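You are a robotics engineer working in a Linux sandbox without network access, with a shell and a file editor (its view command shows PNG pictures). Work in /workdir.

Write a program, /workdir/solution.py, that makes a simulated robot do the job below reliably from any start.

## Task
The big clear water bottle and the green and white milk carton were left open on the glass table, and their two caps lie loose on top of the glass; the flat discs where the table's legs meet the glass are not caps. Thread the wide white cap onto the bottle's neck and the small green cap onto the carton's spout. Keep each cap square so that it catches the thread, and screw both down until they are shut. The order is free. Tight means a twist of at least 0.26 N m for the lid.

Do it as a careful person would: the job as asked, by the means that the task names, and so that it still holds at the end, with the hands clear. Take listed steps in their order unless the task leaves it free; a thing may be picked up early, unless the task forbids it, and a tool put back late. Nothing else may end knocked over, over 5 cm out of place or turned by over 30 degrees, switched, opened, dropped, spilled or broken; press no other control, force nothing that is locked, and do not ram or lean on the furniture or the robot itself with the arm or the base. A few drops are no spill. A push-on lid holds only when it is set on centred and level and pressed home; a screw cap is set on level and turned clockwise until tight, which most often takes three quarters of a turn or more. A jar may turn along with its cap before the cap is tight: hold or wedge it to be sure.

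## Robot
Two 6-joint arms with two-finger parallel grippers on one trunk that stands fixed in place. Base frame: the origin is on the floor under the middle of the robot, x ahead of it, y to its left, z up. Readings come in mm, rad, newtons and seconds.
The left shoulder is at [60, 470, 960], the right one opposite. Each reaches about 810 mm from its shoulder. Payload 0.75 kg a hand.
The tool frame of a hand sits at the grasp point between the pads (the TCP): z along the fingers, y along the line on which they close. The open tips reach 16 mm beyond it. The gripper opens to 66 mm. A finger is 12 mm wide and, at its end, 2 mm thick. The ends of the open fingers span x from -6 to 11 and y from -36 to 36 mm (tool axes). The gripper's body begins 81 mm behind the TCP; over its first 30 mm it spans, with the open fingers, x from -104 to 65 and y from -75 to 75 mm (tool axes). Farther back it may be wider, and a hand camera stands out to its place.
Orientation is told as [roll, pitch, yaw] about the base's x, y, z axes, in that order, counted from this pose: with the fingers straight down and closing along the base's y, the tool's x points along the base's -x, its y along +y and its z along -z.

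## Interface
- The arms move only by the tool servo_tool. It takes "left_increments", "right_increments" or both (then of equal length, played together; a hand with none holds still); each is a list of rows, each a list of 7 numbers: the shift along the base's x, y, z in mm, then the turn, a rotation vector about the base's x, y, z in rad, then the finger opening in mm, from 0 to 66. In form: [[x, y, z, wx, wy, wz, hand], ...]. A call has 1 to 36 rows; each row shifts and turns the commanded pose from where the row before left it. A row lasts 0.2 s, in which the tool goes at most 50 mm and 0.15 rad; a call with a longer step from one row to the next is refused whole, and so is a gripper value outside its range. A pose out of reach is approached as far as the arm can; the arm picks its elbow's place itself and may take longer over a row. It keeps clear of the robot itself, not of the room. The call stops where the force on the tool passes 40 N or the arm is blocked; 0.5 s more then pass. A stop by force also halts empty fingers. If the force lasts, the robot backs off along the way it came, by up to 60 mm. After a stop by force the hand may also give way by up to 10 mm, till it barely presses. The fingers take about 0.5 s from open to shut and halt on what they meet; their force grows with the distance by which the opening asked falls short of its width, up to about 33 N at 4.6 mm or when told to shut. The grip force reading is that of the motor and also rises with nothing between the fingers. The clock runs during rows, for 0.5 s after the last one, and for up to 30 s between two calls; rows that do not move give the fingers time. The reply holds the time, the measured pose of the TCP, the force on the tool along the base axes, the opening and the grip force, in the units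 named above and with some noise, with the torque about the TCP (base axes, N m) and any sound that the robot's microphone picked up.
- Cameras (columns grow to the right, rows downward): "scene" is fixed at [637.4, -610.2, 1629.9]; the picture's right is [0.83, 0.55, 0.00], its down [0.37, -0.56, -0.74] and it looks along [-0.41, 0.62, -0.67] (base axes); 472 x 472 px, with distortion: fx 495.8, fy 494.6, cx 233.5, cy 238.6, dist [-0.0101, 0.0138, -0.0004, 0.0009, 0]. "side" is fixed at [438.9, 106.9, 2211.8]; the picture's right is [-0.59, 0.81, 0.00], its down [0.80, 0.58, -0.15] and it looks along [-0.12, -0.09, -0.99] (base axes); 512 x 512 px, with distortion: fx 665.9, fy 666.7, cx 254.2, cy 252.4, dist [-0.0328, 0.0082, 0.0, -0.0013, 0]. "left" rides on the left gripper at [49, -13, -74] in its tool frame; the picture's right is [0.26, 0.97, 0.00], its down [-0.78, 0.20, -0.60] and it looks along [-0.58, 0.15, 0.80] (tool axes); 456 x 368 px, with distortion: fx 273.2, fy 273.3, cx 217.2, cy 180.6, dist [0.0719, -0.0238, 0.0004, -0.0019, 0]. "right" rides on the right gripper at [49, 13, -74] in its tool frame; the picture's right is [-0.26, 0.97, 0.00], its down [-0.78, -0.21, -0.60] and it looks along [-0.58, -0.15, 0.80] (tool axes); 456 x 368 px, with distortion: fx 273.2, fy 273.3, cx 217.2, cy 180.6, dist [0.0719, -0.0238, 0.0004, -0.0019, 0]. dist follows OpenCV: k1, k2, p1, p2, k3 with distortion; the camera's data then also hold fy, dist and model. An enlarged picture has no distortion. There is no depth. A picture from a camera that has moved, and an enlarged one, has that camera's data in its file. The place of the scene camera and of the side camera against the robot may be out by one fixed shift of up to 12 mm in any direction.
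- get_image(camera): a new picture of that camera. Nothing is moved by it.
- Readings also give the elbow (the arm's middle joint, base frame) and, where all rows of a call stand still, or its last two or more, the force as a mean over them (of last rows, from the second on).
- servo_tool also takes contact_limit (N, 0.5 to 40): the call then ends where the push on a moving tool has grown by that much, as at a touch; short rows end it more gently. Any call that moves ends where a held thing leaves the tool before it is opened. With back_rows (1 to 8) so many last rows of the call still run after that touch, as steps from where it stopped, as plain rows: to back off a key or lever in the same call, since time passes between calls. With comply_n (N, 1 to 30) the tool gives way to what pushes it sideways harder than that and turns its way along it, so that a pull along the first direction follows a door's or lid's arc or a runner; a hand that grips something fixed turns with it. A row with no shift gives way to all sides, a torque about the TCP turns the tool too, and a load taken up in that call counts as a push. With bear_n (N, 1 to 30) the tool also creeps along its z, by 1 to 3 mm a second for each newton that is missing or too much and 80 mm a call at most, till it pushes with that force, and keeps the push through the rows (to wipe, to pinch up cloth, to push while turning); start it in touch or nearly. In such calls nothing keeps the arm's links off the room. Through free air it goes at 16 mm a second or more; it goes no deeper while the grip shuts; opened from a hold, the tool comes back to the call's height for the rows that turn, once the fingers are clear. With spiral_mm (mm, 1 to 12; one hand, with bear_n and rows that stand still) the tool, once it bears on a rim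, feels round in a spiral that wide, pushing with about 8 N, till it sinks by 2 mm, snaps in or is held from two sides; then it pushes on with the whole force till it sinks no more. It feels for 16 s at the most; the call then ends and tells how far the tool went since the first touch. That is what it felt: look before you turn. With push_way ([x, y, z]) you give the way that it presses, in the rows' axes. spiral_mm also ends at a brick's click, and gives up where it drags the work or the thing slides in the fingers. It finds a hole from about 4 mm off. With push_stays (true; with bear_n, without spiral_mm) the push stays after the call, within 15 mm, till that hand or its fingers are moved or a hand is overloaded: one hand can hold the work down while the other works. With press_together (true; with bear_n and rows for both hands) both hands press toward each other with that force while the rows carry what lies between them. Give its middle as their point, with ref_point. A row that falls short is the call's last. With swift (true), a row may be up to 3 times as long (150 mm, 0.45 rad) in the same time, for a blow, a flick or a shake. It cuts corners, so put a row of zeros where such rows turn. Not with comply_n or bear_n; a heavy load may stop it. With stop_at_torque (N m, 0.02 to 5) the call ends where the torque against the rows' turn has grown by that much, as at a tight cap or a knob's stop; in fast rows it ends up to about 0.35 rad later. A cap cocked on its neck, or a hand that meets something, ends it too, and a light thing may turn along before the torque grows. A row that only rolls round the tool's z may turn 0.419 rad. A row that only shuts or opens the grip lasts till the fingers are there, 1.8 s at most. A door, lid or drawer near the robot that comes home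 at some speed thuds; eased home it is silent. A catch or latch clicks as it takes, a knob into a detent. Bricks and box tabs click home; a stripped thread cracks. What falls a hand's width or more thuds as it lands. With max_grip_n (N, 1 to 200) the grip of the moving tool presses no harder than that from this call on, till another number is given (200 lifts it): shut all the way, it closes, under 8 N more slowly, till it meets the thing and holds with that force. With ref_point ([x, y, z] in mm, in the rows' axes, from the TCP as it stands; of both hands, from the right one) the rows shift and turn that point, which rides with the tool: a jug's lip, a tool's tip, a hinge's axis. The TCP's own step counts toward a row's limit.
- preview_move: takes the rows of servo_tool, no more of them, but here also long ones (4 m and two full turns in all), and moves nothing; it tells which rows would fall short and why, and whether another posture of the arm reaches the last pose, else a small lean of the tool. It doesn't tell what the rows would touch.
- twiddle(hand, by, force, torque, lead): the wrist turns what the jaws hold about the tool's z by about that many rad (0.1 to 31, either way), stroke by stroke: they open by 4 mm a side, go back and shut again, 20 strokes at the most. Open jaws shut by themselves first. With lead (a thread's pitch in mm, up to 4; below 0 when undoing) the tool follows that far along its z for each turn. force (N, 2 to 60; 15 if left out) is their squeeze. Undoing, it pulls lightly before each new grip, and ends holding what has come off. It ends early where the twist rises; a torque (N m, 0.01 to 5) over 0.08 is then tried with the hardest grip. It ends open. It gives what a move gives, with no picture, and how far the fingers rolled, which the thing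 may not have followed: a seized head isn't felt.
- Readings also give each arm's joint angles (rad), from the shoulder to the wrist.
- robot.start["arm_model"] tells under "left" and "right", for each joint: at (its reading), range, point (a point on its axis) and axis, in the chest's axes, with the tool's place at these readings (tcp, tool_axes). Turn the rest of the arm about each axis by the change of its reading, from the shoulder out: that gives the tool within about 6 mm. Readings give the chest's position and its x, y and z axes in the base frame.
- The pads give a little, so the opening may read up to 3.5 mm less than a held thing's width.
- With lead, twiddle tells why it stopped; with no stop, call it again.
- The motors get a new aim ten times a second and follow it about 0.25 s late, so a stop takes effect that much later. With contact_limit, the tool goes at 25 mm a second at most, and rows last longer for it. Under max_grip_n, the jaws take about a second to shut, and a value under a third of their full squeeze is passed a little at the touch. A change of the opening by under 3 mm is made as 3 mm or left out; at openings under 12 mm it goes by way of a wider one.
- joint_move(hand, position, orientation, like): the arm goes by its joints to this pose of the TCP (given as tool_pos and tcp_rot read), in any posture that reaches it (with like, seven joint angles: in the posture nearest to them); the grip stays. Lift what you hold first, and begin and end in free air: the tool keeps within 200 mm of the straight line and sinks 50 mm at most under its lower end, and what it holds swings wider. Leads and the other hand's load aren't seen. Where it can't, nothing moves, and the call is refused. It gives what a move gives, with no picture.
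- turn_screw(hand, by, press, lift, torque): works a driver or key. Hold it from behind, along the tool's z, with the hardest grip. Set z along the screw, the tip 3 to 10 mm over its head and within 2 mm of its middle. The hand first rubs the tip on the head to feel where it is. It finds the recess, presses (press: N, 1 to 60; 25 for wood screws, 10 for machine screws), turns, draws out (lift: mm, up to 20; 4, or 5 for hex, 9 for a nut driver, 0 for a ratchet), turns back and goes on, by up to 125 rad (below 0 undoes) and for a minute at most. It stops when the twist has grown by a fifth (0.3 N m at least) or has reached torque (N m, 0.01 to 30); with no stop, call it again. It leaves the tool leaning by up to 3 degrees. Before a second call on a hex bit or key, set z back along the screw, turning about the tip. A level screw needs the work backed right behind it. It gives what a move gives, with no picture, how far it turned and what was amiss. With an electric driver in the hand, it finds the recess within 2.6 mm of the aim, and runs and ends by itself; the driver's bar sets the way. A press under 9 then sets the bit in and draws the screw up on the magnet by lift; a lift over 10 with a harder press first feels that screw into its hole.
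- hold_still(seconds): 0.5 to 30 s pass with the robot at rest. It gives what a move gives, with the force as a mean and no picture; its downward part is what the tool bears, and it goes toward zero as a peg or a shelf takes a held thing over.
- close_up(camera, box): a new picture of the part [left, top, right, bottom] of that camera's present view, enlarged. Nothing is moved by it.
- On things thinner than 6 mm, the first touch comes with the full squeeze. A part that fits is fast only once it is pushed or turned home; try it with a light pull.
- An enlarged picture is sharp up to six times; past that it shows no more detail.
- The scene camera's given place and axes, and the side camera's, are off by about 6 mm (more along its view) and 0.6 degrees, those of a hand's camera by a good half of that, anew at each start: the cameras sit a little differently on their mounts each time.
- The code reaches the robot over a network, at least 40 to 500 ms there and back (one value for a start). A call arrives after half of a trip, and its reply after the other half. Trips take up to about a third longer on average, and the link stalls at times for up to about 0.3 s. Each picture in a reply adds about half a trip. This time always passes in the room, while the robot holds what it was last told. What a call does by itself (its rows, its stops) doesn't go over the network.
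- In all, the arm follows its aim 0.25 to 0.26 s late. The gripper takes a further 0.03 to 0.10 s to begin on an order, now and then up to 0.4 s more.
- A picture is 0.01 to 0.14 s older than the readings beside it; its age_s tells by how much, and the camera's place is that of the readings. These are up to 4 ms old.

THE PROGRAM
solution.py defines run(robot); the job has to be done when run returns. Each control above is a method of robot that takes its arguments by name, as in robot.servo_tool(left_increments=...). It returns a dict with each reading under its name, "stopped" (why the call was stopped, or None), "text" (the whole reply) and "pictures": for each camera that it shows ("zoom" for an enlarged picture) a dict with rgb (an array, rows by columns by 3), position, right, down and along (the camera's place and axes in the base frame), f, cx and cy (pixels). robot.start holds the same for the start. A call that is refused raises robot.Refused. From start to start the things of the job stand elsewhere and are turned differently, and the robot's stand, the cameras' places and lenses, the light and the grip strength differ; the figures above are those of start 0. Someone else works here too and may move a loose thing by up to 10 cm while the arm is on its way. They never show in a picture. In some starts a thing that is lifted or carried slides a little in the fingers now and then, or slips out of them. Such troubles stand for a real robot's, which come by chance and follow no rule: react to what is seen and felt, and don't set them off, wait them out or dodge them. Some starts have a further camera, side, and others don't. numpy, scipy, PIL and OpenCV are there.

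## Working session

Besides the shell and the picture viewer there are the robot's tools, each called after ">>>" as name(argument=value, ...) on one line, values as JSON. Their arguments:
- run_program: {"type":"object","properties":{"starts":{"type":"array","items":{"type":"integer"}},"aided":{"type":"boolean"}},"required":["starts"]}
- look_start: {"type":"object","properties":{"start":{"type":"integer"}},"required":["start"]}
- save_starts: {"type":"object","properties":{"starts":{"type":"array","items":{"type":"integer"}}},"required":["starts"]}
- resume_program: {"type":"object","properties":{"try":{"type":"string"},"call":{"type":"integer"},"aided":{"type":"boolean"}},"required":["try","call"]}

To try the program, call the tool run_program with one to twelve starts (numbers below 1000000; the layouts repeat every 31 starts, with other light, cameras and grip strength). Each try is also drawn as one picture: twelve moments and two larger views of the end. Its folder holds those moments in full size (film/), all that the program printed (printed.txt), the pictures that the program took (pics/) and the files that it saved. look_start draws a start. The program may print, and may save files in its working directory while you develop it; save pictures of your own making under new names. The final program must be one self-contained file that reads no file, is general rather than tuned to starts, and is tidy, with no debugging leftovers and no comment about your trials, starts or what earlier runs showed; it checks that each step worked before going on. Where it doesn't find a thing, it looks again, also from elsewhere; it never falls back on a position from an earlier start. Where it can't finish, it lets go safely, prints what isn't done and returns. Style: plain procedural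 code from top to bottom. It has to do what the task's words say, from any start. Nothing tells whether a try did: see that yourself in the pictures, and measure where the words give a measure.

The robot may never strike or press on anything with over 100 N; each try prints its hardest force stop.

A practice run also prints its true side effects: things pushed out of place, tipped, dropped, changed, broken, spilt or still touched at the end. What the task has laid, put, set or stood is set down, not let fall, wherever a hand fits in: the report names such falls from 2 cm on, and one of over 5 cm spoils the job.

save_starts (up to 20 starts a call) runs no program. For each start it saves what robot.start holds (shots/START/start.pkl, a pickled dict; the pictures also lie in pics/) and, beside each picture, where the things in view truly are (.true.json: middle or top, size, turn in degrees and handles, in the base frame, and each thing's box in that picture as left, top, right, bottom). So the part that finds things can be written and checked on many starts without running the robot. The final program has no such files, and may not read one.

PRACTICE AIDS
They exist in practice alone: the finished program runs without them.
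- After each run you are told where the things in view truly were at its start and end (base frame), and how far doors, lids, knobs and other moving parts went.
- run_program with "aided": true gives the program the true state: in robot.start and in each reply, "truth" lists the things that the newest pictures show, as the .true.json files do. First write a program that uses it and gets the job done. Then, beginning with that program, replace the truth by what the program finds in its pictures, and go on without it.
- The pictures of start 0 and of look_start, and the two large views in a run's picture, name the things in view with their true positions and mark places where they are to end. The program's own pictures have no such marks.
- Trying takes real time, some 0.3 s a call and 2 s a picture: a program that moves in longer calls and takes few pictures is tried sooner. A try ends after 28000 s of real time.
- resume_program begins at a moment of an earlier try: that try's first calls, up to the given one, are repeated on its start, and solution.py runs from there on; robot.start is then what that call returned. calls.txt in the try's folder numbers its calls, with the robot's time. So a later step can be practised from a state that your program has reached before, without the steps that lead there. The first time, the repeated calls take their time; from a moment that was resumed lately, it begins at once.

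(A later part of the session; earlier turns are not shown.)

```bash
cd /workdir; cat src/2_vision.py src/3_calibration.py
```

```text
# ---------------------------------------------------------------- pictures

def project(view, points):
    """Pixels of points in the base frame; points behind the camera go far outside the picture."""
    local = (np.asarray(points, float) - view["pose"][:3, 3]) @ view["pose"][:3, :3]
    depth = np.maximum(local[..., 2], 1e-3)
    x, y = local[..., 0] / depth, local[..., 1] / depth
    k1, k2, p1, p2, _ = view["dist"]
    square = np.minimum(x * x + y * y, 1.5)
    radial = 1 + k1 * square + k2 * square ** 2
    x, y = x * (radial + 2 * p1 * y + 2 * p2 * x) + p2 * square, y * (radial + 2 * p2 * x + 2 * p1 * y) + p1 * square
    return np.clip(np.stack([view["cx"] + view["f"] * x, view["cy"] + view["fy"] * y], -1), -1e4, 1e4)


def rays(view, pixels):
    """Unit rays through pixels, in the camera's axes."""
    lens = np.array([[view["f"], 0, view["cx"]], [0, view["fy"], view["cy"]], [0, 0, 1]])
    flat = cv2.undistortPoints(np.asarray(pixels, float).reshape(-1, 1, 2), lens, view["dist"]).reshape(-1, 2)
    result = np.c_[flat, np.ones(len(flat))]
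    return result / np.linalg.norm(result, axis=1)[:, None]


def along_ray(view, point, height):
    """Where the ray from the camera through a point meets this height."""
    camera = view["pose"][:3, 3]
    return camera + (point - camera) * (height - camera[2]) / (point[2] - camera[2])


def sample(image, pixels, outside=np.nan):
    pixels = np.asarray(pixels, np.float32)
    return cv2.remap(image, pixels[..., 0], pixels[..., 1], cv2.INTER_LINEAR,
                     borderMode=cv2.BORDER_CONSTANT, borderValue=outside)


def make_view(picture, arm):
    """A hand camera's picture with its best known pose, its colour measures and the part that the fingers leave free."""
    view = {key: picture[key] for key in ("rgb", "f", "cx", "cy")}
    view["fy"] = picture.get("fy", picture["f"])
    view["dist"] = np.array(picture.get("dist", np.zeros(5)), float)
    view["angles"], view["pose"] = arm["angles"], true_camera(arm, arm["angles"])
    rgb = cv2.GaussianBlur(picture["rgb"].astype(np.float32), (0, 0), 0.7)
    view["white"] = np.log(rgb.min(2) + 12)
    view["green"] = np.log(rgb[..., 1] + 12) - np.log((rgb[..., 0] + rgb[..., 2]) / 2 + 12)
    view["free"] = np.ones(rgb.shape[:2], np.float32)
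    for side in (1, -1):
        finger = (FINGER_CORNERS + [0, arm["width"] / 2, 0]) * [1, side, 1]
        corners = project(view, carried(true_tool(arm), finger))
        cv2.fillConvexPoly(view["free"], cv2.convexHull(corners.astype(np.int32)), 0.0)
    return view


def straight_edges(view):
    """For each straight edge, the normal of the plane through it and the camera, and its length in pixels."""
    grey = np.log(view["rgb"].astype(np.float32).mean(2) + 8)
    grey = np.clip(128 + 250 * (grey - cv2.GaussianBlur(grey, (0, 0), 12)), 0, 255).astype(np.uint8)
    found = cv2.createLineSegmentDetector(cv2.LSD_REFINE_STD, 0.8, 0.6, 1.5).detect(grey)[0]
    if found is None:
        return np.zeros((0, 3)), np.zeros(0)
    ends = found.reshape(-1, 2, 2)
    length = np.linalg.norm(ends[:, 0] - ends[:, 1], axis=1)
    free = cv2.erode(view["free"], np.ones((25, 25)))
    normals = np.cross(rays(view, ends[:, 0]), rays(view, ends[:, 1]))
    keep = (length > 16) & (sample(free, ends.mean(1)[None], 0.0)[0] > 0.5)
    return normals[keep] / np.linalg.norm(normals[keep], axis=1)[:, None], length[keep]


def outline(view, centre, axis, circles, count=90):
    """Points along the outline of a stack of circles, and the outward directions there in the picture."""
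    across = np.cross(axis, [0.0, 1.0, 0.0])
    across /= np.linalg.norm(across)
    turn = np.linspace(0, 2 * np.pi, 120, endpoint=False)[:, None]
    ring = np.cos(turn) * across + np.sin(turn) * np.cross(axis, across)
    points = np.vstack([centre + radius * ring + height * axis for radius, height in circles])
    pixels = project(view, points)
    order = cv2.convexHull(pixels.astype(np.float32), returnPoints=False).ravel()
    order = np.r_[order, order[0]]
    steps = np.diff(pixels[order], axis=0)
    along = np.r_[0, np.cumsum(np.linalg.norm(steps, axis=1))]
    places = (np.arange(count) + 0.5) / count * along[-1]
    spots = np.stack([np.interp(places, along, points[order, k]) for k in range(3)], 1)
    tangent = steps[np.clip(np.searchsorted(along, places) - 1, 0, len(steps) - 1)]
    return spots, tangent[:, ::-1] * [1, -1] / (np.linalg.norm(tangent, axis=1)[:, None] + 1e-9)


def radius_of(shape):
    return max(radius for circles, _, _ in shape["outlines"] for radius, _ in circles)


def pixel_scale(view, point):
    """Pixels for each mm at this point."""
    return view["f"] / max((point - view["pose"][:3, 3]) @ view["pose"][:3, 2], 20.0)


def edge_directions(view, measure, blur):
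    """The picture of the ways in which a colour measure falls off, of length near one at clear edges."""
    image = cv2.GaussianBlur(view[measure], (0, 0), blur)
    fall = -np.dstack([cv2.Sobel(image, cv2.CV_32F, *way) for way in ((1, 0), (0, 1))]) * np.float32(blur / 3)
    return fall / np.sqrt((fall ** 2).sum(2) + EDGE_STEP ** 2)[..., None] * view["free"][..., None]


def outline_scores(view, shape, middle, offsets, axis, directions):
    """How well the picture's edges follow the shape's outlines at each of these small offsets from the middle."""
    shifts = project(view, middle + offsets) - project(view, middle)
    total = 0.0
    for circles, measure, sign in shape["outlines"]:
        points, normals = outline(view, middle, axis, circles, 36)
        fall = sample(directions[measure], project(view, points) + shifts[:, None], 0.0)
        agreement = sign * (fall[..., 0] * normals[:, 0] + fall[..., 1] * normals[:, 1])
        total = total + (agreement ** 2 * np.maximum(agreement, -shape.get("reversed", -0.3) * agreement)).mean(1)
    return total / len(shape["outlines"])


def square_grid(steps, first, second):
    return (steps[:, None, None] * first + steps[None, :, None] * second).reshape(-1, 3)


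def search_near(view, shape, guess, span, rise, axis=UP):
    """Where the shape best matches the picture, within `span` mm of the guess and `rise` mm of its height."""
    blur = max(0.6 * pixel_scale(view, guess), 0.8)
    directions = {measure: edge_directions(view, measure, blur) for _, measure, _ in shape["outlines"]}
    ray = (guess - view["pose"][:3, 3]) / np.linalg.norm(guess - view["pose"][:3, 3])
    offsets = square_grid(np.arange(-span, span + 0.1, 0.7), *view["pose"][:3, :2].T)
    middles = guess + np.linspace(-span, span, 11)[:, None] * ray
    scores = np.array([outline_scores(view, shape, middle, offsets, axis, directions) for middle in middles])
    places = middles[:, None] + offsets
    scores[np.abs(places[..., 2] - guess[2]) > rise] = -np.inf
    return places[np.unravel_index(scores.argmax(), scores.shape)]


def table_scores(view, shape, height):
    """How well the shape matches the picture at this height over each cell of the table."""
    directions = {measure: edge_directions(view, measure, 0.8) for _, measure, _ in shape["outlines"]}
    offsets = square_grid(CELL * np.arange(-10, 11), *np.eye(3)[:2])
    scores = np.zeros(CELLS, np.float32)
    for row in range(10, CELLS[0], 21):
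        for column in range(10, CELLS[1], 21):
            middle = np.r_[TABLE_CORNER + CELL * np.array([row, column]), height]
            if np.all(np.abs(project(view, middle) - [view["cx"], view["cy"]]) < 1.15 * np.array([view["cx"], view["cy"]])):
                block = outline_scores(view, shape, middle, offsets, UP, directions)
                scores[row - 10:row + 11, column - 10:column + 11] = block.reshape(21, 21)
    return scores


def search_table(views, shape, height):
    """The likeliest places of the shape at this height, with their scores, the best first."""
    near = cv2.getStructuringElement(cv2.MORPH_ELLIPSE, (9, 9))
    total = sum(cv2.GaussianBlur(cv2.dilate(np.maximum(table_scores(view, shape, height), 0) ** 2, near), (0, 0), 1.5) for view in views)
    found = []
    for _ in range(3):
        cell = np.unravel_index(total.argmax(), total.shape)
        found.append((np.r_[TABLE_CORNER + CELL * np.array(cell), height], float(total[cell])))
        cv2.circle(total, (int(cell[1]), int(cell[0])), 15, 0.0, -1)
    return found


def edge_profiles(view, shape, centre, axis, steps, blur):
    """The shape's outline points, and how steeply its colour measure falls off at steps (mm) across each."""
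    scale = pixel_scale(view, centre)
    gap = max(blur * scale, 0.7)
    all_points, all_normals, falls = [], [], []
    for circles, measure, sign in shape["outlines"]:
        points, normals = outline(view, centre, axis, circles)
        image = cv2.GaussianBlur(view[measure], (0, 0), 0.6 * gap)
        image[view["free"] < 0.5] = np.nan
        pixels = project(view, points)[:, None] + (steps * scale)[None, :, None] * normals[:, None]
        fall = sign * (sample(image, pixels - gap * normals[:, None]) - sample(image, pixels + gap * normals[:, None]))
        falls.append(np.maximum(fall, -shape.get("reversed", 0.0) * fall))
        all_points.append(points)
        all_normals.append(normals)
    return np.vstack(all_points), np.vstack(all_normals), np.vstack(falls), scale


def fit_shape(view, shape, centre, axis=UP, lean_spread=1e-5, height_spread=10.0):
    """Fit a round thing's outlines to the picture's edges, from a guess that is good to a few mm.

    Gives its centre, the centre's covariance, its axis, and which share of its outline matched.
    """
    guess, lean, first_axis = np.array(centre, float), np.zeros(3), axis
    centre = guess.copy()
    prior = np.diag(np.array([10.0, 10.0, height_spread] + [lean_spread] * 3) ** -2)
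    for width in (2.0, 1.4, 1.0, 0.7, 0.7):
        steps = np.linspace(-1.5 * width, 1.5 * width, 61)
        points, normals, falls, scale = edge_profiles(view, shape, centre, axis, steps, max(0.12 * width, 0.2))
        seen = ~np.isnan(falls[:, 30])
        falls = np.nan_to_num(falls)
        peaks = np.zeros_like(falls)
        peaks[:, 1:-1] = (falls[:, 1:-1] > falls[:, :-2]) & (falls[:, 1:-1] >= falls[:, 2:])
        peaks *= np.tanh(np.maximum(falls - 0.02, 0) / 0.15) * falls / (falls.max(1, keepdims=True) + 1e-6)
        moves = [np.broadcast_to(way, points.shape) for way in np.eye(3)] + [np.cross(way, points - centre) for way in np.eye(3)]
        slope = np.stack([((project(view, points + 0.01 * move) - project(view, points)) * normals).sum(1) for move in moves], 1)
        slope /= 0.01 * scale
        change, noise = np.zeros(6), max(0.25 * width, 0.7 / scale)
        for spread in noise * np.array([3, 2, 1.5, 1, 1, 1]):
            weight = peaks * np.exp(-0.5 * ((steps - (slope @ change)[:, None]) / spread) ** 2)
            best = weight.argmax(1)
            weight = weight.max(1)
            information = slope.T @ (slope * weight[:, None]) / (3 * noise) ** 2 + prior
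            change = np.linalg.solve(information, slope.T @ (weight * steps[best]) / (3 * noise) ** 2 - prior @ np.r_[centre - guess, lean])
        centre, lean = centre + change[:3], lean + change[3:]
        axis = rotation(lean) @ first_axis
    return {"centre": centre, "axis": axis, "spread": np.linalg.inv(information)[:3, :3],
            "match": (weight > 0.2).sum() / max(seen.sum(), 1), "seen": seen.mean()}


# ---------------------------------------------------------------- calibration of arm and hand camera

def error_effects(arm, angles):
    """For each of the arm's errors, the turn that it gives the camera and the shift that it gives at the base's origin."""
    tool, axes, places = forward(arm, angles + arm["error"][:6])
    turns = np.vstack([axes, tool[:3, :3].T, np.zeros((3, 3))])
    shifts = np.vstack([np.cross(places, axes), np.cross(tool[:3, 3], tool[:3, :3].T), tool[:3, :3].T])
    return turns, shifts


def edge_terms(arm, view, tolerance):
    """For each edge and each axis of the room that it may run along: its miss, the miss's slope by turns, its weight."""
    normals, lengths = view["edges"]
    normals = normals @ true_camera(arm, view["angles"])[:3, :3].T
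    edge, way = np.nonzero(np.abs(normals) < tolerance)
    return normals[edge, way], np.cross(normals[edge], np.eye(3)[way]), lengths[edge] / 100


def level_arm(arm):
    """Find the joints' offsets roughly, from the room's straight edges being level or plumb."""
    arm["error"][:] = 0
    terms = [edge_terms(arm, view, 10 * DEG) for view in arm["views"]]
    miss, length = (np.concatenate([term[k] for term in terms]) for k in (0, 2))
    slope = np.vstack([term[1] @ forward(arm, view["angles"])[1].T for term, view in zip(terms, arm["views"])])
    squares = (slope[:, :, None] * slope[:, None, :]).reshape(-1, 36)
    spread = ERROR_SPREAD[:6]
    offsets = np.random.default_rng(0).normal(size=(300, 6)) * spread
    for noise in np.repeat([1.5, 1.0, 0.7, 0.5, 0.35], 5) * DEG:
        weight = length * np.exp(-0.5 * ((miss + offsets @ slope.T) / noise) ** 2)
        information = (weight @ squares).reshape(-1, 6, 6) + np.diag((noise / spread) ** 2)
        offsets = np.linalg.solve(information, -((weight * miss) @ slope)[..., None])[..., 0]
    arm["error"][:6] = offsets[np.argmax(weight.sum(1) - 0.1 * ((offsets / spread) ** 2).sum(1))]


def calibrate(arm):
    """Fit the joints' offsets, the camera's seat and the places of the marks to all that this hand's camera has seen."""
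    count, marks = len(ERROR_SPREAD), arm["marks"]
    for noise in np.array([0.6, 0.45, 0.35, 0.3, 0.3, 0.3]) * DEG:
        information = np.zeros((count + 3 * len(marks),) * 2)
        pull = np.zeros(len(information))
        information[:count, :count] = np.diag(ERROR_SPREAD ** -2)
        pull[:count] = -arm["error"] / ERROR_SPREAD ** 2
        for view in arm["views"]:
            miss, slope, length = edge_terms(arm, view, 4 * noise)
            weighted = slope.T * length * np.exp(-0.5 * (miss / noise) ** 2) / (0.3 * DEG) ** 2
            turns = error_effects(arm, view["angles"])[0]
            share = turns @ np.linalg.inv(np.eye(3) + weighted @ slope * (0.2 * DEG) ** 2)
            information[:count, :count] += share @ weighted @ slope @ turns.T
            pull[:count] -= share @ weighted @ miss
        for number, mark in enumerate(marks):
            first = count + 3 * number
            information[first:first + 3, first:first + 3] += np.diag([1e-6, 1e-6, 1 / HEIGHT_SPREAD ** 2])
            pull[first + 2] += (mark["shape"]["height"] - mark["place"][2]) / HEIGHT_SPREAD ** 2
            for angles, local, spread in mark["sightings"]:
                camera = true_camera(arm, angles)
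                seen = carried(camera, local)
                turns, shifts = error_effects(arm, angles)
                slope = np.zeros((3, len(pull)))
                slope[:, :count], slope[:, first:first + 3] = (np.cross(turns, seen) + shifts).T, -np.eye(3)
                wobble = 0.3 ** 2 + (0.003 * np.linalg.norm(local)) ** 2
                weight = np.linalg.inv(camera[:3, :3] @ spread @ camera[:3, :3].T + wobble * np.eye(3))
                miss = seen - mark["place"]
                weight = weight / (1 + miss @ weight @ miss / 8)
                information += slope.T @ weight @ slope
                pull -= slope.T @ weight @ miss
        step = np.linalg.solve(information, pull)
        arm["error"] += step[:count]
        for mark, shift in zip(marks, step[count:].reshape(-1, 3)):
            mark["place"] = mark["place"] + shift


def add_sighting(mark, view, fit):
    turn = view["pose"][:3, :3]
    mark["sightings"].append((view["angles"], (fit["centre"] - view["pose"][:3, 3]) @ turn, turn.T @ fit["spread"] @ turn))
```

```bash
cd /workdir; cat src/4_motion.py src/5_looking.py src/6_plan.py
```

```text
# ---------------------------------------------------------------- motion

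def clearance(arm, angles, obstacles, opening):
    """The least gap between the arm and the table, the robot's deck and upright cylinders (x, y, radius, top)."""
    tool, _, places = forward(arm, angles + arm["error"][:6])
    fingers = [(FINGER_BALLS + [0, opening / 2, 0, 0]) * [1, side, 1, 1] for side in (1, -1)]
    balls = np.vstack(fingers + [HAND_BALLS])
    points = np.vstack([carried(tool, balls[:, :3]), np.linspace(places[4], places[2], 8)])
    radii = np.r_[balls[:, 3], [34] * 8]
    gaps = [np.hypot(np.maximum(points[:, 0] - DECK_FRONT, 0), np.maximum(points[:, 2] - DECK_TOP, 0)) - radii,
            (points[:, 2] - TABLE - radii)[2 * len(FINGER_BALLS):]]
    for x, y, radius, top in obstacles:
        aside = np.hypot(points[:, 0] - x, points[:, 1] - y) - radius
        gaps.append(np.hypot(np.maximum(aside, 0), np.maximum(points[:, 2] - top, 0)) - radii)
    return np.concatenate(gaps).min()


def room_at(arm, tool, obstacles, opening=WIDE_OPEN):
    """The arm's clearance with the tool at this pose, or minus infinity where it does not reach it."""
    angles = readings_at(arm, tool)
    if np.any(angles < LOWEST) or np.any(angles > HIGHEST):
        return -np.inf
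    return clearance(arm, angles, obstacles, opening)


def send(robot, arm, rows, press=0.0, **options):
    """Play rows of six steps with the arm's present opening, in as many calls as they take; tell why they stopped."""
    rows = [[*map(float, row), float(arm["opening"])] for row in rows]
    for first in range(0, len(rows), 36):
        reply = robot.servo_tool(**{arm["name"] + "_increments": rows[first:first + 36]}, **options)
        arm["press"] = 0.0 if reply["stopped"] else press
        take_readings(arm, reply)
        if reply["stopped"]:
            return reply["stopped"]
    return None


def rows_through(arm, path, press=0.0, rest=2):
    """Rows that take the joints through these readings, with the play taken up wherever a joint turns back."""
    aim, command, rows = arm["angles"], arm["angles"] + arm["lag"] - SAG, []
    way = PRESSING_WAY if press else np.clip(arm["lag"] / PLAY, -1, 1)
    for angles in path:
        moves = np.abs(angles - aim) > (FINEST_PRESSING if press else FINEST)
        way, aim = np.where(moves, 0.9 * np.sign(angles - aim), way), np.where(moves, angles, aim)
        before, command = forward(arm, command)[0], aim + PLAY * way + pressing_lag(arm, aim, press - arm["load"]) - SAG
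        after = forward(arm, command)[0]
        shift, turn = after[:3, 3] - before[:3, 3], turn_between(before, after)
        parts = int(max(np.linalg.norm(shift) / (15 if press else 49), np.linalg.norm(turn) / 0.147)) + 1
        rows += [np.r_[shift, turn] / parts] * parts
    return rows + [np.zeros(6)] * rest


def follow(robot, arm, path, press=0.0, rest=2):
    """Take the joints through these readings. Their friction alone can trip the force stop, so it may do so twice."""
    for _ in range(3):
        stopped = send(robot, arm, rows_through(arm, path, press, rest), press)
        if not stopped:
            return
        if arm["held"] and arm["width"] < arm["held"]["width"] - 5:
            raise Trouble("the cap slipped out of the fingers")
        path = path[np.argmin(np.linalg.norm(np.array(path) - arm["angles"], axis=1)):]
    raise Trouble(f"the {arm['name']} arm was stopped: {stopped}")


def joint_line(arm, start, end):
    """Readings from the start to the end in even steps that fit in a row."""
    tools = [forward(arm, angles)[0] for angles in np.linspace(start, end, 7)]
    rows = max(max(np.linalg.norm(b[:3, 3] - a[:3, 3]) / 40, np.linalg.norm(turn_between(a, b)) / 0.135) for a, b in zip(tools, tools[1:]))
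    return list(np.linspace(start, end, int(6 * rows) + 2)[1:])


def straight_line(arm, start, end, step):
    """Readings that take the tool straight from one true pose to another."""
    shift, turn = end[:3, 3] - start[:3, 3], turn_between(start, end)
    count = int(max(np.linalg.norm(shift) / step, np.linalg.norm(turn) / 0.1)) + 1
    return [readings_at(arm, pose(start[:3, 3] + part * shift, rotation(part * turn) @ start[:3, :3]))
            for part in np.linspace(0, 1, count + 1)[1:]]


def move(robot, arm, goal, step=25):
    follow(robot, arm, straight_line(arm, true_tool(arm), goal, step))


def at_height(tool, height):
    """The pose raised to this height, if it is lower."""
    return shifted(tool, UP * max(height - tool[2, 3], 0))


def travel(robot, arm, goal, obstacles):
    """Go up from the table, over the things with the shoulder lifted as far as they ask, and down to the goal."""
    here = true_tool(arm)
    way_out = straight_line(arm, here, at_height(here, ABOVE_CAPS), 25) if here[2, 3] < ABOVE_CAPS else [arm["angles"]]
    entry = at_height(goal, ABOVE_CAPS)
    start, end = way_out[-1], readings_at(arm, entry)
    margin = min(35, clearance(arm, start, obstacles, arm["opening"]), clearance(arm, end, obstacles, arm["opening"])) - 3
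    for lift in np.arange(0, 0.7, 0.1):
        raised = np.array([0, -lift, 0, 0, 0, 0])
        across = joint_line(arm, start + raised, end + raised)
        if min(clearance(arm, angles, obstacles, arm["opening"]) for angles in across) > margin:
            break
    path = way_out + joint_line(arm, start, start + raised) + across + joint_line(arm, end + raised, end)
    follow(robot, arm, path)
    if goal[2, 3] < ABOVE_CAPS:
        settle(robot, arm, entry, 2.0, 15.0)
        move(robot, arm, goal)


def settle(robot, arm, goal, aside=0.5, upright=1.5):
    """Nudge the tool till it is within these distances of the goal, by the joints with the least play that can do it."""
    tolerance = np.array([aside, aside, upright, DEG, DEG, 2 * DEG])
    for _ in range(10):
        tool, axes, places = forward(arm, arm["angles"] + arm["error"][:6])
        miss = np.r_[goal[:3, 3] - tool[:3, 3], turn_between(tool, goal)] / tolerance
        if max(np.hypot(*miss[:2]), abs(miss[2]), np.hypot(*miss[3:5]), abs(miss[5])) < 1:
            return True
        effects = np.c_[np.cross(axes, tool[:3, 3] - places), axes].T / tolerance[:, None]
        for joints in ([0, 3, 4, 5], [0, 2, 3, 4, 5], [0, 1, 2, 3, 4, 5]):
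            step = np.zeros(6)
            step[joints] = np.linalg.lstsq(effects[:, joints], miss, rcond=None)[0]
            if np.abs(effects @ step - miss).max() < 0.7:
                break
        follow(robot, arm, [arm["angles"] + 0.85 * step], rest=1)
    return False


def set_opening(robot, arm, opening):
    arm["opening"] = opening
    send(robot, arm, [np.zeros(6)] * 3)


# ---------------------------------------------------------------- looking

def look(robot, arm):
    """A new picture of the hand's camera, whose straight edges are kept for the calibration."""
    view = make_view(robot.get_image(camera=arm["name"])["pictures"][arm["name"]], arm)
    arm["views"].append({"angles": view["angles"], "edges": straight_edges(view)})
    return view


def look_closely(robot, arm, place, radius):
    """An enlarged picture of what lies within the radius of a place, or None where that is out of view."""
    whole = dict(arm["lens"], pose=true_camera(arm, arm["angles"]))
    size = np.array(whole["rgb"].shape[1::-1], float)
    middle = project(whole, place)
    if np.any(middle < 0) or np.any(middle > size):
        return None
    half = size / 2 * np.clip(radius * pixel_scale(whole, place) / (size[1] / 2), 1 / 6, 0.95)
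    middle = np.clip(middle, half, size - half)
    reply = robot.close_up(camera=arm["name"], box=[int(edge) for edge in np.r_[middle - half, middle + half]])
    return make_view(reply["pictures"]["zoom"], arm)


def lookout(arm, number):
    x, y, z, lean, roll = LOOKOUTS[number]
    place = (x, y * arm["side"], z)
    return tool_pose(place, bearing(arm, place), lean * DEG, roll * DEG * arm["side"])


def park(robot, arm, obstacles):
    goal = tool_pose(arm["shoulder"] + PARKED, 0, 0)
    if np.linalg.norm(goal[:3, 3] - true_tool(arm)[:3, 3]) > 40:
        travel(robot, arm, goal, obstacles)


def survey(robot, arm, obstacles, count):
    """Pictures of the table from above, with the arm levelled by them."""
    views = []
    for number in range(count):
        travel(robot, arm, lookout(arm, number), obstacles)
        views.append(look(robot, arm))
    if not arm["marks"]:
        level_arm(arm)
    calibrate(arm)
    for view in views:
        view["pose"] = true_camera(arm, view["angles"])
    return views


def measure(robot, arm, shape, guess, span, known_height=False):
    """Fit the shape in an enlarged picture, within `span` mm of the guess; None where it is not there."""
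    view = look_closely(robot, arm, guess - 5 * UP, 1.25 * radius_of(shape) + span + 5)
    if view is None:
        return None
    if arm["held"]:
        circles = [(radius + 2, height) for radius, height in arm["held"]["shape"]["outlines"][0][0]]
        tool = true_tool(arm)
        points = outline(view, carried(tool, arm["held"]["centre"]), tool[:3, :3] @ arm["held"]["axis"], circles)[0]
        cv2.fillConvexPoly(view["free"], project(view, points).astype(np.int32), 0.0)
    rise = 3.0 if known_height else span / 2 + 2
    fit = fit_shape(view, shape, search_near(view, shape, guess, span, rise), height_spread=1.5 if known_height else 10.0)
    fit["view"] = view
    return fit if fit["match"] > 0.4 and fit["seen"] > 0.3 and abs(fit["centre"][2] - guess[2]) < rise + 2 else None


def sight(robot, arm, mark, span):
    """Measure a mark once more and improve the calibration by it; gives the fit, or None where it is not there."""
    fit = measure(robot, arm, mark["shape"], mark["place"], span)
    if fit is None:
        return None
    add_sighting(mark, fit["view"], fit)
    if not any(mark is known for known in arm["marks"]):
        arm["marks"].append(mark)
    calibrate(arm)
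    fit["centre"] = carried(true_camera(arm, fit["view"]["angles"]), mark["sightings"][-1][1])
    fit["view"]["pose"] = true_camera(arm, fit["view"]["angles"])
    return fit


def new_mark(shape, place):
    return {"shape": shape, "place": np.array(place, float), "sightings": []}


def sighting_pose(place, azimuth, lean, roll=0.0):
    """The tool's pose that has this place well in the camera's view, clear of the fingers and of a held cap."""
    tool = tool_pose(place, azimuth, lean, roll)
    return shifted(tool, -tool[:3, :3] @ IN_SIGHT)


def study_neck(robot, arm, shape, guess, obstacles):
    """Look at a neck from several sides, which also shows how the camera sits on the hand."""
    mark = new_mark(shape, guess)
    for least_lean, swing, roll in STUDIES:
        azimuth = bearing(arm, mark["place"]) + swing * DEG
        poses = [sighting_pose(mark["place"], azimuth, lean * DEG, roll * DEG * arm["side"]) for lean in range(least_lean, 70, 5)]
        poses = [tool for tool in poses if room_at(arm, tool, obstacles) > 25]
        if poses:
            travel(robot, arm, poses[0], obstacles)
            look(robot, arm)
            sight(robot, arm, mark, 25 if not mark["sightings"] else 12)
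    if len(mark["sightings"]) < 3:
        raise Trouble("the neck was not seen well enough")
    return mark


# ---------------------------------------------------------------- planning

def bodies(*jobs):
    """Upright cylinders (x, y, radius, top) that cover the vessels of these jobs."""
    return [(*job["place"][:2], radius, top) for job in jobs for radius, top in job["body"]]


def seated_top(job, neck):
    """Where the cap's top is when the cap has dropped over this neck."""
    return neck + UP * (job["rim"] - job["sink"] + job["cap_height"])


def grip_pose(job, top, azimuth, lean):
    """The tool's pose that pinches a level cap with its top here, as low as the fingertips may go."""
    hang = (FINGERTIPS - job["pinch"]) * np.cos(lean) + 6 * abs(np.sin(lean))
    tool = tool_pose(top - UP * (job["cap_height"] - job["tip_gap"] - hang), azimuth, lean)
    return shifted(tool, -job["pinch"] * tool[:3, 2])


def backed_off(tool, distance=BACK_OFF):
    return shifted(tool, -distance * tool[:3, 2])


def pick_room(arm, job, top, azimuth, lean, obstacles):
    """The least clearance on the way down to a cap on the table."""
    grip = grip_pose(job, top, azimuth, lean)
    hover = backed_off(grip)
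    way = [grip] + [at_height(hover, height) for height in np.linspace(hover[2, 3], ABOVE_CAPS, 6)]
    return min(room_at(arm, tool, obstacles, job["opening"]) for tool in way)


def stroke_range(arm, job, tops, lean, obstacles):
    """The widest range of azimuths, first and last, through which the hand can turn a cap at these places clockwise."""
    azimuths = bearing(arm, tops[0]) + np.arange(180, -181, -5) * DEG
    free = [all(room_at(arm, grip_pose(job, top, azimuth, lean), obstacles, job["opening"]) > 8 for top in tops) for azimuth in azimuths]
    changes = np.flatnonzero(np.diff(np.r_[0, free, 0])).reshape(-1, 2)
    if not len(changes):
        return 0.0, 0.0
    first, last = changes[np.argmax(changes[:, 1] - changes[:, 0])]
    return azimuths[first], azimuths[last - 1]


def seating_range(arm, job, lean, obstacles):
    """The stroke range for a cap that comes from above the mouth down onto the neck."""
    top = seated_top(job, job["place"])
    return stroke_range(arm, job, [top, top + UP * (job["sink"] + 12)], lean, obstacles)


def plan_pick(arm, job, top, other):
    """The best way to take the cap so that it can be set on the neck: its merit, azimuth and lean."""
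    best = (-np.inf, 0.0, 0.0)
    for lean in np.array([0, -10, 15, -20, 20, 25, 30, 35, 40, 45, 50]) * DEG:
        first, last = seating_range(arm, job, lean, bodies(other))
        if first - last < 55 * DEG:
            continue
        azimuths = np.arange(0, 360, 10) * DEG
        rooms = np.array([pick_room(arm, job, top, azimuth, lean, bodies(job, other)) for azimuth in azimuths])
        rooms = np.where(np.isfinite(np.roll(rooms, 1) + np.roll(rooms, -1)), rooms, rooms - 10)
        merit = min(rooms.max(), 18) - abs(lean) / DEG / 5 - 5 * (lean != 0) - 8 * (first - last < CAUGHT)
        best = max(best, (merit, azimuths[rooms.argmax()], lean))
    return best


def plan_carry(arm, job, start, end, other):
    """The azimuth and the least lean with which the hand can carry the vessel by its cap from one place to the other."""
    tops = [top + height * UP for top in (start, (start + end) / 2, end) for height in (0, CARRY_LIFT + 10)]
    for lean in np.arange(0, 55, 5) * DEG:
        first, last = stroke_range(arm, job, tops, lean, bodies(other))
        if first - last >= 50 * DEG:
            return (first + last) / 2, lean
    raise Trouble("there is no way to carry the vessel")


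def plan_spot(arm, job, top, other):
    """The shortest clear shift of the vessel after which the upright hand reaches its cap with a well bent elbow."""
    radius = job["body"][0][0]
    things = [(other["place"], other["body"][0][0])] + [(cap, other["cap_width"] / 2) for cap in other["cap_places"][:1]]
    best = (-np.inf, np.zeros(3))
    for distance in range(0, 170, 5):
        for way in np.arange(0, 360, 10) * DEG:
            shift = distance * np.array([np.cos(way), np.sin(way), 0.0])
            elbow = readings_at(arm, grip_pose(job, top + shift, 0.0, 0.0))[2]
            gaps = [np.linalg.norm((np.linspace(top, top + shift, 6) - place)[:, :2], axis=1) - radius - size for place, size in things]
            if all(gap.min() >= min(gap[0] - 1, 20) for gap in gaps) and top[0] + shift[0] - radius >= min(TABLE_FRONT, top[0] - radius):
                best = max(best, (min(elbow, EASY_ELBOW) - distance / 2000 - 0.12 * (distance > 0), shift), key=lambda choice: choice[0])
    return best[1]
```

```bash
cd /workdir; cat src/7_caps.py src/8_screw.py src/9_run.py
```

```text
# ---------------------------------------------------------------- taking a cap and setting it on

def held_top(arm):
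    return carried(true_tool(arm), arm["held"]["centre"])


def cap_pose(arm, top, azimuth, lean):
    """The tool's pose that holds the cap level with its top here."""
    turn = tool_pose(top, azimuth, lean)[:3, :3]
    turn = rotation(np.cross(turn @ arm["held"]["axis"], UP)) @ turn
    return pose(top - turn @ arm["held"]["centre"], turn)


def see_held(robot, arm):
    """Check the held cap in a picture, and note where it lies in the fingers.

    The first picture is taken while the cap still stands at its known height, which gives the scale for the later ones.
    """
    held = arm["held"]
    view = look_closely(robot, arm, held_top(arm) - 5 * UP, 1.25 * radius_of(held["shape"]) + 12)
    tool = true_tool(arm)
    top, axis = carried(tool, held["centre"]), tool[:3, :3] @ held["axis"]
    fit = fit_shape(view, held["shape"], search_near(view, held["shape"], top, 7, 7, axis), axis, 0.04)
    if fit["match"] < 0.4 or abs(arm["width"] - held["width"]) > 4:
        raise Trouble("the cap is not in the fingers")
    camera = view["pose"][:3, 3]
    ray, first = fit["centre"] - camera, "scale" not in held
    if first:
        held["scale"] = 1 + np.clip((top[2] - fit["centre"][2]) * ray[2] / (ray[2] ** 2 + 70 ** 2), -0.02, 0.02)
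    turned = not first and np.linalg.norm(np.cross(fit["axis"], axis)) > 3 * DEG
    if first or turned or np.linalg.norm(np.cross(top - camera, ray)) > 0.6 * np.linalg.norm(ray):
        held["centre"] = carried(np.linalg.inv(tool), camera + held["scale"] * ray)
    if turned:
        held["axis"] = fit["axis"] @ tool[:3, :3]


def close_in(robot, arm, job, top, grip):
    """Come down the last stretch to the grip's pose, and shut the fingers on the level cap whose top is here."""
    move(robot, arm, backed_off(grip, 14), 8)
    settle(robot, arm, backed_off(grip, 10), 1.5, 3.0)
    move(robot, arm, shifted(grip, 2 * UP), 4)
    settle(robot, arm, grip, 0.7, 0.9)
    set_opening(robot, arm, 0.0)
    if abs(arm["width"] - job["cap_width"]) > 4:
        raise Trouble("the fingers did not shut on the cap")
    tool = np.linalg.inv(true_tool(arm))
    arm["held"] = {"shape": job["cap"], "width": job["cap_width"], "centre": carried(tool, top) * [1, 0, 1], "axis": tool[:3, :3] @ UP}


def let_go(robot, arm, job):
    """Ease off, open the fingers and draw them back till they are clear of the cap."""
    if arm["press"] > 1:
        follow(robot, arm, [arm["angles"]], 1.0, 1)
    arm["held"], arm["load"] = None, 0.0
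    set_opening(robot, arm, job["opening"])
    move(robot, arm, backed_off(true_tool(arm), job["cap_height"] + 12), 10)


def hover_over_cap(robot, arm, job, other, guess):
    """Come down before a loose cap, measuring it on the way; gives its top, azimuth and lean, or None where it is no cap."""
    cap, arm["opening"] = new_mark(job["cap"], guess), job["opening"]
    merit, azimuth, lean = plan_pick(arm, job, guess, other)
    if not np.isfinite(merit):
        return None
    travel(robot, arm, at_height(backed_off(grip_pose(job, guess, azimuth, lean)), ABOVE_CAPS), bodies(job, other))
    look(robot, arm)
    sight(robot, arm, cap, 25)
    for _ in range(3):
        expected = cap["place"]
        move(robot, arm, backed_off(grip_pose(job, expected, azimuth, lean)))
        look(robot, arm)
        fit = sight(robot, arm, cap, 10 if cap["sightings"] else 25)
        if fit is None:
            return None
        if np.linalg.norm(cap["place"] - expected) < 5:
            break
    return along_ray(fit["view"], fit["centre"], cap["place"][2]), azimuth, lean


def fetch_cap(robot, arm, job, other):
    """Take the cap from the table and lift it."""
    found = next(filter(None, (hover_over_cap(robot, arm, job, other, guess) for guess in job["cap_places"])), None)
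    if found is None:
        raise Trouble("the cap was not found")
    top, azimuth, job["lean"] = found
    job["pick"] = grip_pose(job, top, azimuth, job["lean"])
    close_in(robot, arm, job, top, job["pick"])
    see_held(robot, arm)
    move(robot, arm, shifted(true_tool(arm), 15 * UP), 8)
    see_held(robot, arm)


def put_back(robot, arm, job, other):
    """Set the held cap down where it was taken from."""
    travel(robot, arm, backed_off(job["pick"]), bodies(job, other))
    move(robot, arm, shifted(job["pick"], 2 * UP), 5)
    let_go(robot, arm, job)


def seat_cap(robot, arm, job, other):
    """Bring the held cap over the mouth and let it drop on, level. From then on the job's place is the cap's top."""
    lean = job["lean"]
    first, last = seating_range(arm, job, lean, bodies(other))
    if first == last:
        put_back(robot, arm, job, other)
        raise Trouble("the neck cannot be reached with this grip")
    for _ in range(3):
        view_pose = sighting_pose(job["place"] + job["rim"] / 3 * UP, first, lean)
        if room_at(arm, view_pose, bodies(job, other), arm["width"]) < 8:
            view_pose = sighting_pose(job["place"] + job["rim"] / 3 * UP, (first + last) / 2, lean)
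        travel(robot, arm, view_pose, bodies(job, other))
        see_held(robot, arm)
        fit = measure(robot, arm, job["neck"], job["place"], 10)
        if fit is None:
            raise Trouble("the neck is not where it was")
        job["place"] = along_ray(fit["view"], fit["centre"], job["place"][2])
        on_rim = seated_top(job, job["place"]) + job["sink"] * UP
        move(robot, arm, cap_pose(arm, on_rim + 9 * UP, first, lean), 10)
        for offset in FEELERS:
            aim = on_rim + np.r_[offset, 0.0]
            settle(robot, arm, cap_pose(arm, aim + 2.5 * UP, first, lean), 0.6, 1.2)
            move(robot, arm, cap_pose(arm, aim - 6 * UP, first, lean), 3)
            for _ in range(3):
                if 3 < on_rim[2] - held_top(arm)[2] < job["sink"] - 2.5:
                    start, goal = true_tool(arm), cap_pose(arm, aim - job["sink"] * UP, first, lean)
                    follow(robot, arm, straight_line(arm, start, goal, 5), LIGHT_PRESS)
            if on_rim[2] - held_top(arm)[2] > job["sink"] - 2.5:
                job.update(seated=True, place=held_top(arm), home=held_top(arm), cap_places=[], stroke=(first, last))
                return
            move(robot, arm, cap_pose(arm, aim + 3 * UP, first, lean), 3)
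        move(robot, arm, cap_pose(arm, on_rim + 12 * UP, first, lean), 5)
    raise Trouble("the cap does not drop onto the neck")


# ---------------------------------------------------------------- screwing

def azimuth_of(arm, near):
    """The azimuth of the hand, by the line on which its fingers close, within half a turn of `near`."""
    closing = true_tool(arm)[:3, 1]
    return near + (np.arctan2(-closing[0], closing[1]) - near + np.pi) % (2 * np.pi) - np.pi


def twist_of(arm):
    """The least clockwise twist that the upright hand gives: its roll motor's torque less that joint's friction."""
    return -arm["moment"] @ true_tool(arm)[:3, 2] - FRICTION[5]


def find_seated_cap(robot, arm, job):
    """Measure the cap on the neck from the open hand, if need be from farther back, and note its place."""
    for span in (15, 30):
        fit = measure(robot, arm, job["capped"], job["place"], span, known_height=True)
        if fit is not None:
            job["place"] = fit["centre"]
            return
        move(robot, arm, backed_off(true_tool(arm), 20))
    raise Trouble("the cap is not seen on the neck")


def regrip(robot, arm, job, other, azimuth, lean):
    """Take the cap on the neck anew, well centred, with the hand at this azimuth and lean."""
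    if arm["held"]:
        let_go(robot, arm, job)
    for _ in range(3):
        expected = job["place"]
        hover = backed_off(grip_pose(job, expected + job["rise"] * UP, azimuth, lean), job["cap_height"] + 12)
        travel(robot, arm, hover, bodies(job, other))
        find_seated_cap(robot, arm, job)
        if np.linalg.norm(job["place"] - expected) < 7:
            break
    close_in(robot, arm, job, job["place"], grip_pose(job, job["place"] + job["rise"] * UP, azimuth, lean))


def roll_wrist(robot, arm, job, anchor, roll, press):
    """Roll the upright hand clockwise by its last joint alone, with the waist and the forearm kept at the anchor."""
    angles, before = np.where([1, 0, 0, 1, 0, 0], anchor, arm["angles"]), arm["angles"][5]
    path = [angles + np.eye(6)[5] * part for part in np.linspace(0, roll, int(roll / (8 * DEG)) + 3)[1:]]
    send(robot, arm, rows_through(arm, path, press, 1), press)
    job["turned"] += arm["angles"][5] - before
    if arm["width"] < job["cap_width"] - 5:
        raise Trouble("the fingers slipped off the cap")


def turn_cap(robot, arm, job, start, end, lean):
    """Turn the held cap about its own axis from one azimuth to the other, pressing lightly."""
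    steps, anchor = int(abs(end - start) / (45 * DEG if lean == 0 else 20 * DEG)) + 1, arm["angles"]
    for goal in np.linspace(start, end, steps + 1)[1:]:
        before, here = azimuth_of(arm, goal), np.r_[job["place"][:2], held_top(arm)[2]]
        if lean == 0:
            roll_wrist(robot, arm, job, anchor, max(before - goal, 0), LIGHT_PRESS)
        else:
            azimuths = np.linspace(before, goal, int(abs(goal - before) / (4 * DEG)) + 2)[1:]
            follow(robot, arm, [readings_at(arm, cap_pose(arm, here, azimuth, lean)) for azimuth in azimuths], LIGHT_PRESS, 1)
            job["turned"] += before - azimuth_of(arm, goal)
    job["place"] = held_top(arm)


def start_thread(robot, arm, job, other, least):
    """Turn the seated cap, stroke by stroke, till it has made at least this turn."""
    first, last = job["stroke"]
    while job["turned"] < least:
        if job["turned"] or not arm["held"]:
            regrip(robot, arm, job, other, first, job["lean"])
        turn_cap(robot, arm, job, first, max(last, first - max(FREE_RUN - job["turned"], CAUGHT)), job["lean"])


def hangs_on(robot, arm, job):
    """Whether the neck's white ring has come up with the lifted cap."""
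    top, (radius, depth) = held_top(arm), job["capped"]["outlines"][-1][0][0]
    view = look_closely(robot, arm, top + (depth - CARRY_LIFT / 2) * UP, 2 * radius + CARRY_LIFT)
    directions = {"white": edge_directions(view, "white", max(0.4 * pixel_scale(view, top), 0.8))}
    drops = np.arange(-2, top[2] - job["place"][2] + 3, 0.5)
    ring = {"outlines": [([(radius, depth)], "white", 1)]}
    scores = [outline_scores(view, ring, top - drop * UP, square_grid(np.arange(-3, 3.1, 0.5), *np.eye(3)[:2]), UP, directions).max()
              for drop in drops]
    return drops[np.argmax(scores)] < drops[-1] / 2


def lift_vessel(robot, arm, job, height):
    """Raise the held cap by about this much, bearing more weight as long as the arm falls short."""
    goal = shifted(true_tool(arm), height * UP)
    for more in (0, 1, 2, 4, 6):
        arm["load"] = job["weight"] + more
        move(robot, arm, goal, 5)
        if true_tool(arm)[2, 3] > goal[2, 3] - 4:
            return
    raise Trouble("the vessel does not come up")


def set_down(robot, arm, job):
    """Lower the vessel that hangs on the held cap straight down onto the glass."""
    drop = held_top(arm)[2] - job["place"][2]
    if drop > 6:
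        move(robot, arm, shifted(true_tool(arm), (4 - drop) * UP), 4)
    arm["load"], drop = 0.0, max(held_top(arm)[2] - job["place"][2], 0)
    follow(robot, arm, straight_line(arm, true_tool(arm), shifted(true_tool(arm), -drop * UP), 2), 2.0)
    job["place"] = held_top(arm)


def carry_vessel(robot, arm, job, other, goal):
    """Lift the vessel by its cap just off the glass and set it down at the goal; False where the cap came up alone."""
    azimuth, lean = plan_carry(arm, job, job["place"], np.r_[goal[:2], job["place"][2]], other)
    regrip(robot, arm, job, other, azimuth, lean)
    lift_vessel(robot, arm, job, CARRY_LIFT)
    caught = hangs_on(robot, arm, job)
    if caught:
        move(robot, arm, cap_pose(arm, np.r_[goal[:2], job["place"][2] + CARRY_LIFT], azimuth, lean), 10)
    set_down(robot, arm, job)
    return caught


def turn_back(robot, arm, job):
    """Lift the vessel by its tight cap and undo the turn that it has made along with it."""
    lift_vessel(robot, arm, job, 10.0)
    before = arm["angles"]
    follow(robot, arm, joint_line(arm, before, before - np.eye(6)[5] * (job["turned"] - THREAD)))
    job["turned"] += arm["angles"][5] - before[5]
    set_down(robot, arm, job)


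def wring(robot, arm, job):
    """Press the vessel hard onto the glass and roll the upright hand till the cap is shut or the vessel has turned far along."""
    anchor = arm["angles"]
    for _ in range(30):
        if held_top(arm)[2] > job["place"][2] + 3:
            move(robot, arm, shifted(true_tool(arm), (job["place"][2] - held_top(arm)[2]) * UP), 3)
        press = np.interp(job["turned"] - THREAD, [15 * DEG, 55 * DEG], [HARD_PRESS, HARDEST_PRESS])
        roll = np.clip(THREAD - job["turned"], 7 * DEG, 20 * DEG) if arm["press"] >= HARD_PRESS else 0.0
        roll_wrist(robot, arm, job, anchor, roll, min(arm["press"] + HARD_PRESS / 2, press))
        job["twist"] = max(job["twist"], twist_of(arm) if roll else 0.0)
        if job["twist"] >= job["shut_twist"] or job["turned"] > THREAD + 85 * DEG:
            break
    job["place"] = np.r_[held_top(arm)[:2], min(held_top(arm)[2] + 0.5, job["place"][2])]


def bring_within_reach(robot, arm, job, other):
    """Where the upright hand does not reach the cap well, carry the vessel nearer as soon as its thread has caught."""
    for least in (CAUGHT, 2 * CAUGHT, 3 * CAUGHT):
        start_thread(robot, arm, job, other, least)
        shift = plan_spot(arm, job, job["place"], other)
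        if not shift.any() or carry_vessel(robot, arm, job, other, job["place"] + shift):
            return
    raise Trouble("the cap does not catch the thread")


def tighten(robot, arm, job, other):
    """Run the cap down with the upright hand and wring it shut."""
    if job["turned"] < FREE_RUN - 15 * DEG:
        first = stroke_range(arm, job, [job["place"]], 0.0, bodies(other))[0]
        regrip(robot, arm, job, other, first, 0.0)
        turn_cap(robot, arm, job, first, first - FREE_RUN + job["turned"], 0.0)
    for _ in range(3):
        regrip(robot, arm, job, other, bearing(arm, job["place"]) + 40 * DEG, 0.0)
        wring(robot, arm, job)
        if job["turned"] > THREAD + 10 * DEG:
            turn_back(robot, arm, job)
        if job["twist"] >= job["shut_twist"]:
            return


def leave_at_home(robot, arm, job, other):
    """Let go of the shut vessel, and see to it that it stands where it stood."""
    for _ in range(3):
        if arm["held"]:
            let_go(robot, arm, job)
            find_seated_cap(robot, arm, job)
        if np.linalg.norm((job["place"] - job["home"])[:2]) < 25:
            return
        carry_vessel(robot, arm, job, other, job["home"])
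    raise Trouble("the vessel is not back in its place")


# ---------------------------------------------------------------- the job

def find_things(robot, arms, jobs, lookouts):
    """Overlook the table with the left hand, and note where the vessels stand and where the loose caps may lie."""
    known = bodies(*[job for job in jobs if job["place"] is not None])
    park(robot, arms[1], known)
    views = survey(robot, arms[0], known, lookouts)
    for job in jobs:
        shape = job["capped"] if job["seated"] else job["neck"]
        job["place"] = search_table(views, shape, shape["height"])[0][0]
        if not job["seated"]:
            job["cap_places"] = [place for place, _ in search_table(views, job["cap"], job["cap"]["height"])]


def close_vessel(robot, arms, job, other):
    """Do what is still to be done to shut this vessel."""
    if not job["seated"] and not any(arm["held"] for arm in arms):
        job["arm"] = max(arms, key=lambda arm: plan_pick(arm, job, job["cap_places"][0], other)[0])
    arm = job["arm"]
    park(robot, arms[arm is arms[0]], bodies(job, other))
    if len(arm["views"]) < 3:
        survey(robot, arm, bodies(job, other), 3)
    if not job["seated"]:
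        job["place"] = study_neck(robot, arm, job["neck"], job["place"], bodies(job, other))["place"]
        if not arm["held"]:
            fetch_cap(robot, arm, job, other)
        seat_cap(robot, arm, job, other)
    if job["twist"] < job["shut_twist"]:
        bring_within_reach(robot, arm, job, other)
        tighten(robot, arm, job, other)
    leave_at_home(robot, arm, job, other)


def free_hand(robot, job, other, keep_cap):
    """After a failed step: set down what the hand has lifted, let go and draw back; it may keep a loose cap."""
    arm = job["arm"]
    holds = arm["held"] and abs(arm["width"] - job["cap_width"]) < 4
    if holds and not job["seated"]:
        move(robot, arm, shifted(true_tool(arm), (job["sink"] + 12) * UP), 5)
        if not keep_cap:
            put_back(robot, arm, job, other)
        return
    if holds:
        set_down(robot, arm, job)
    let_go(robot, arm, job)


def run(robot):
    arms = [make_arm(robot.start, name) for name in ("left", "right")]
    for arm in arms:
        arm["views"].append({"angles": arm["lens"]["angles"], "edges": straight_edges(arm["lens"])})
    jobs = [dict(job, place=None, arm=arms[0], seated=False, turned=0.0, twist=0.0, done=False) for job in (CARTON, BOTTLE)]
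    lookouts = 3
    for job, other in (jobs, jobs[::-1]):
        for attempt in range(1, ATTEMPTS + 1):
            try:
                if lookouts:
                    find_things(robot, arms, jobs, lookouts)
                lookouts = 0
                close_vessel(robot, arms, job, other)
                job["done"] = True
                break
            except (Trouble, robot.Refused) as trouble:
                print(f"Attempt {attempt} at {job['name']} failed: {trouble}")
                lookouts = len(LOOKOUTS)
                with suppress(Trouble, robot.Refused):
                    free_hand(robot, job, other, keep_cap=attempt < ATTEMPTS)
    for arm in arms:
        with suppress(Trouble, robot.Refused):
            park(robot, arm, bodies(*[job for job in jobs if job["place"] is not None]))
    for job in jobs:
        if job["done"] and job["twist"] >= TIGHT:
            print(f"Done: {job['name']} is shut, with a twist of {job['twist']:.2f} N m.")
        elif job["twist"] >= TIGHT:
            print(f"Not done: {job['name']} is tight, but the vessel may be out of place.")
        else:
            print(f"Not done: {job['name']} is {'not tight' if job['seated'] else 'not set on'}.")
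```

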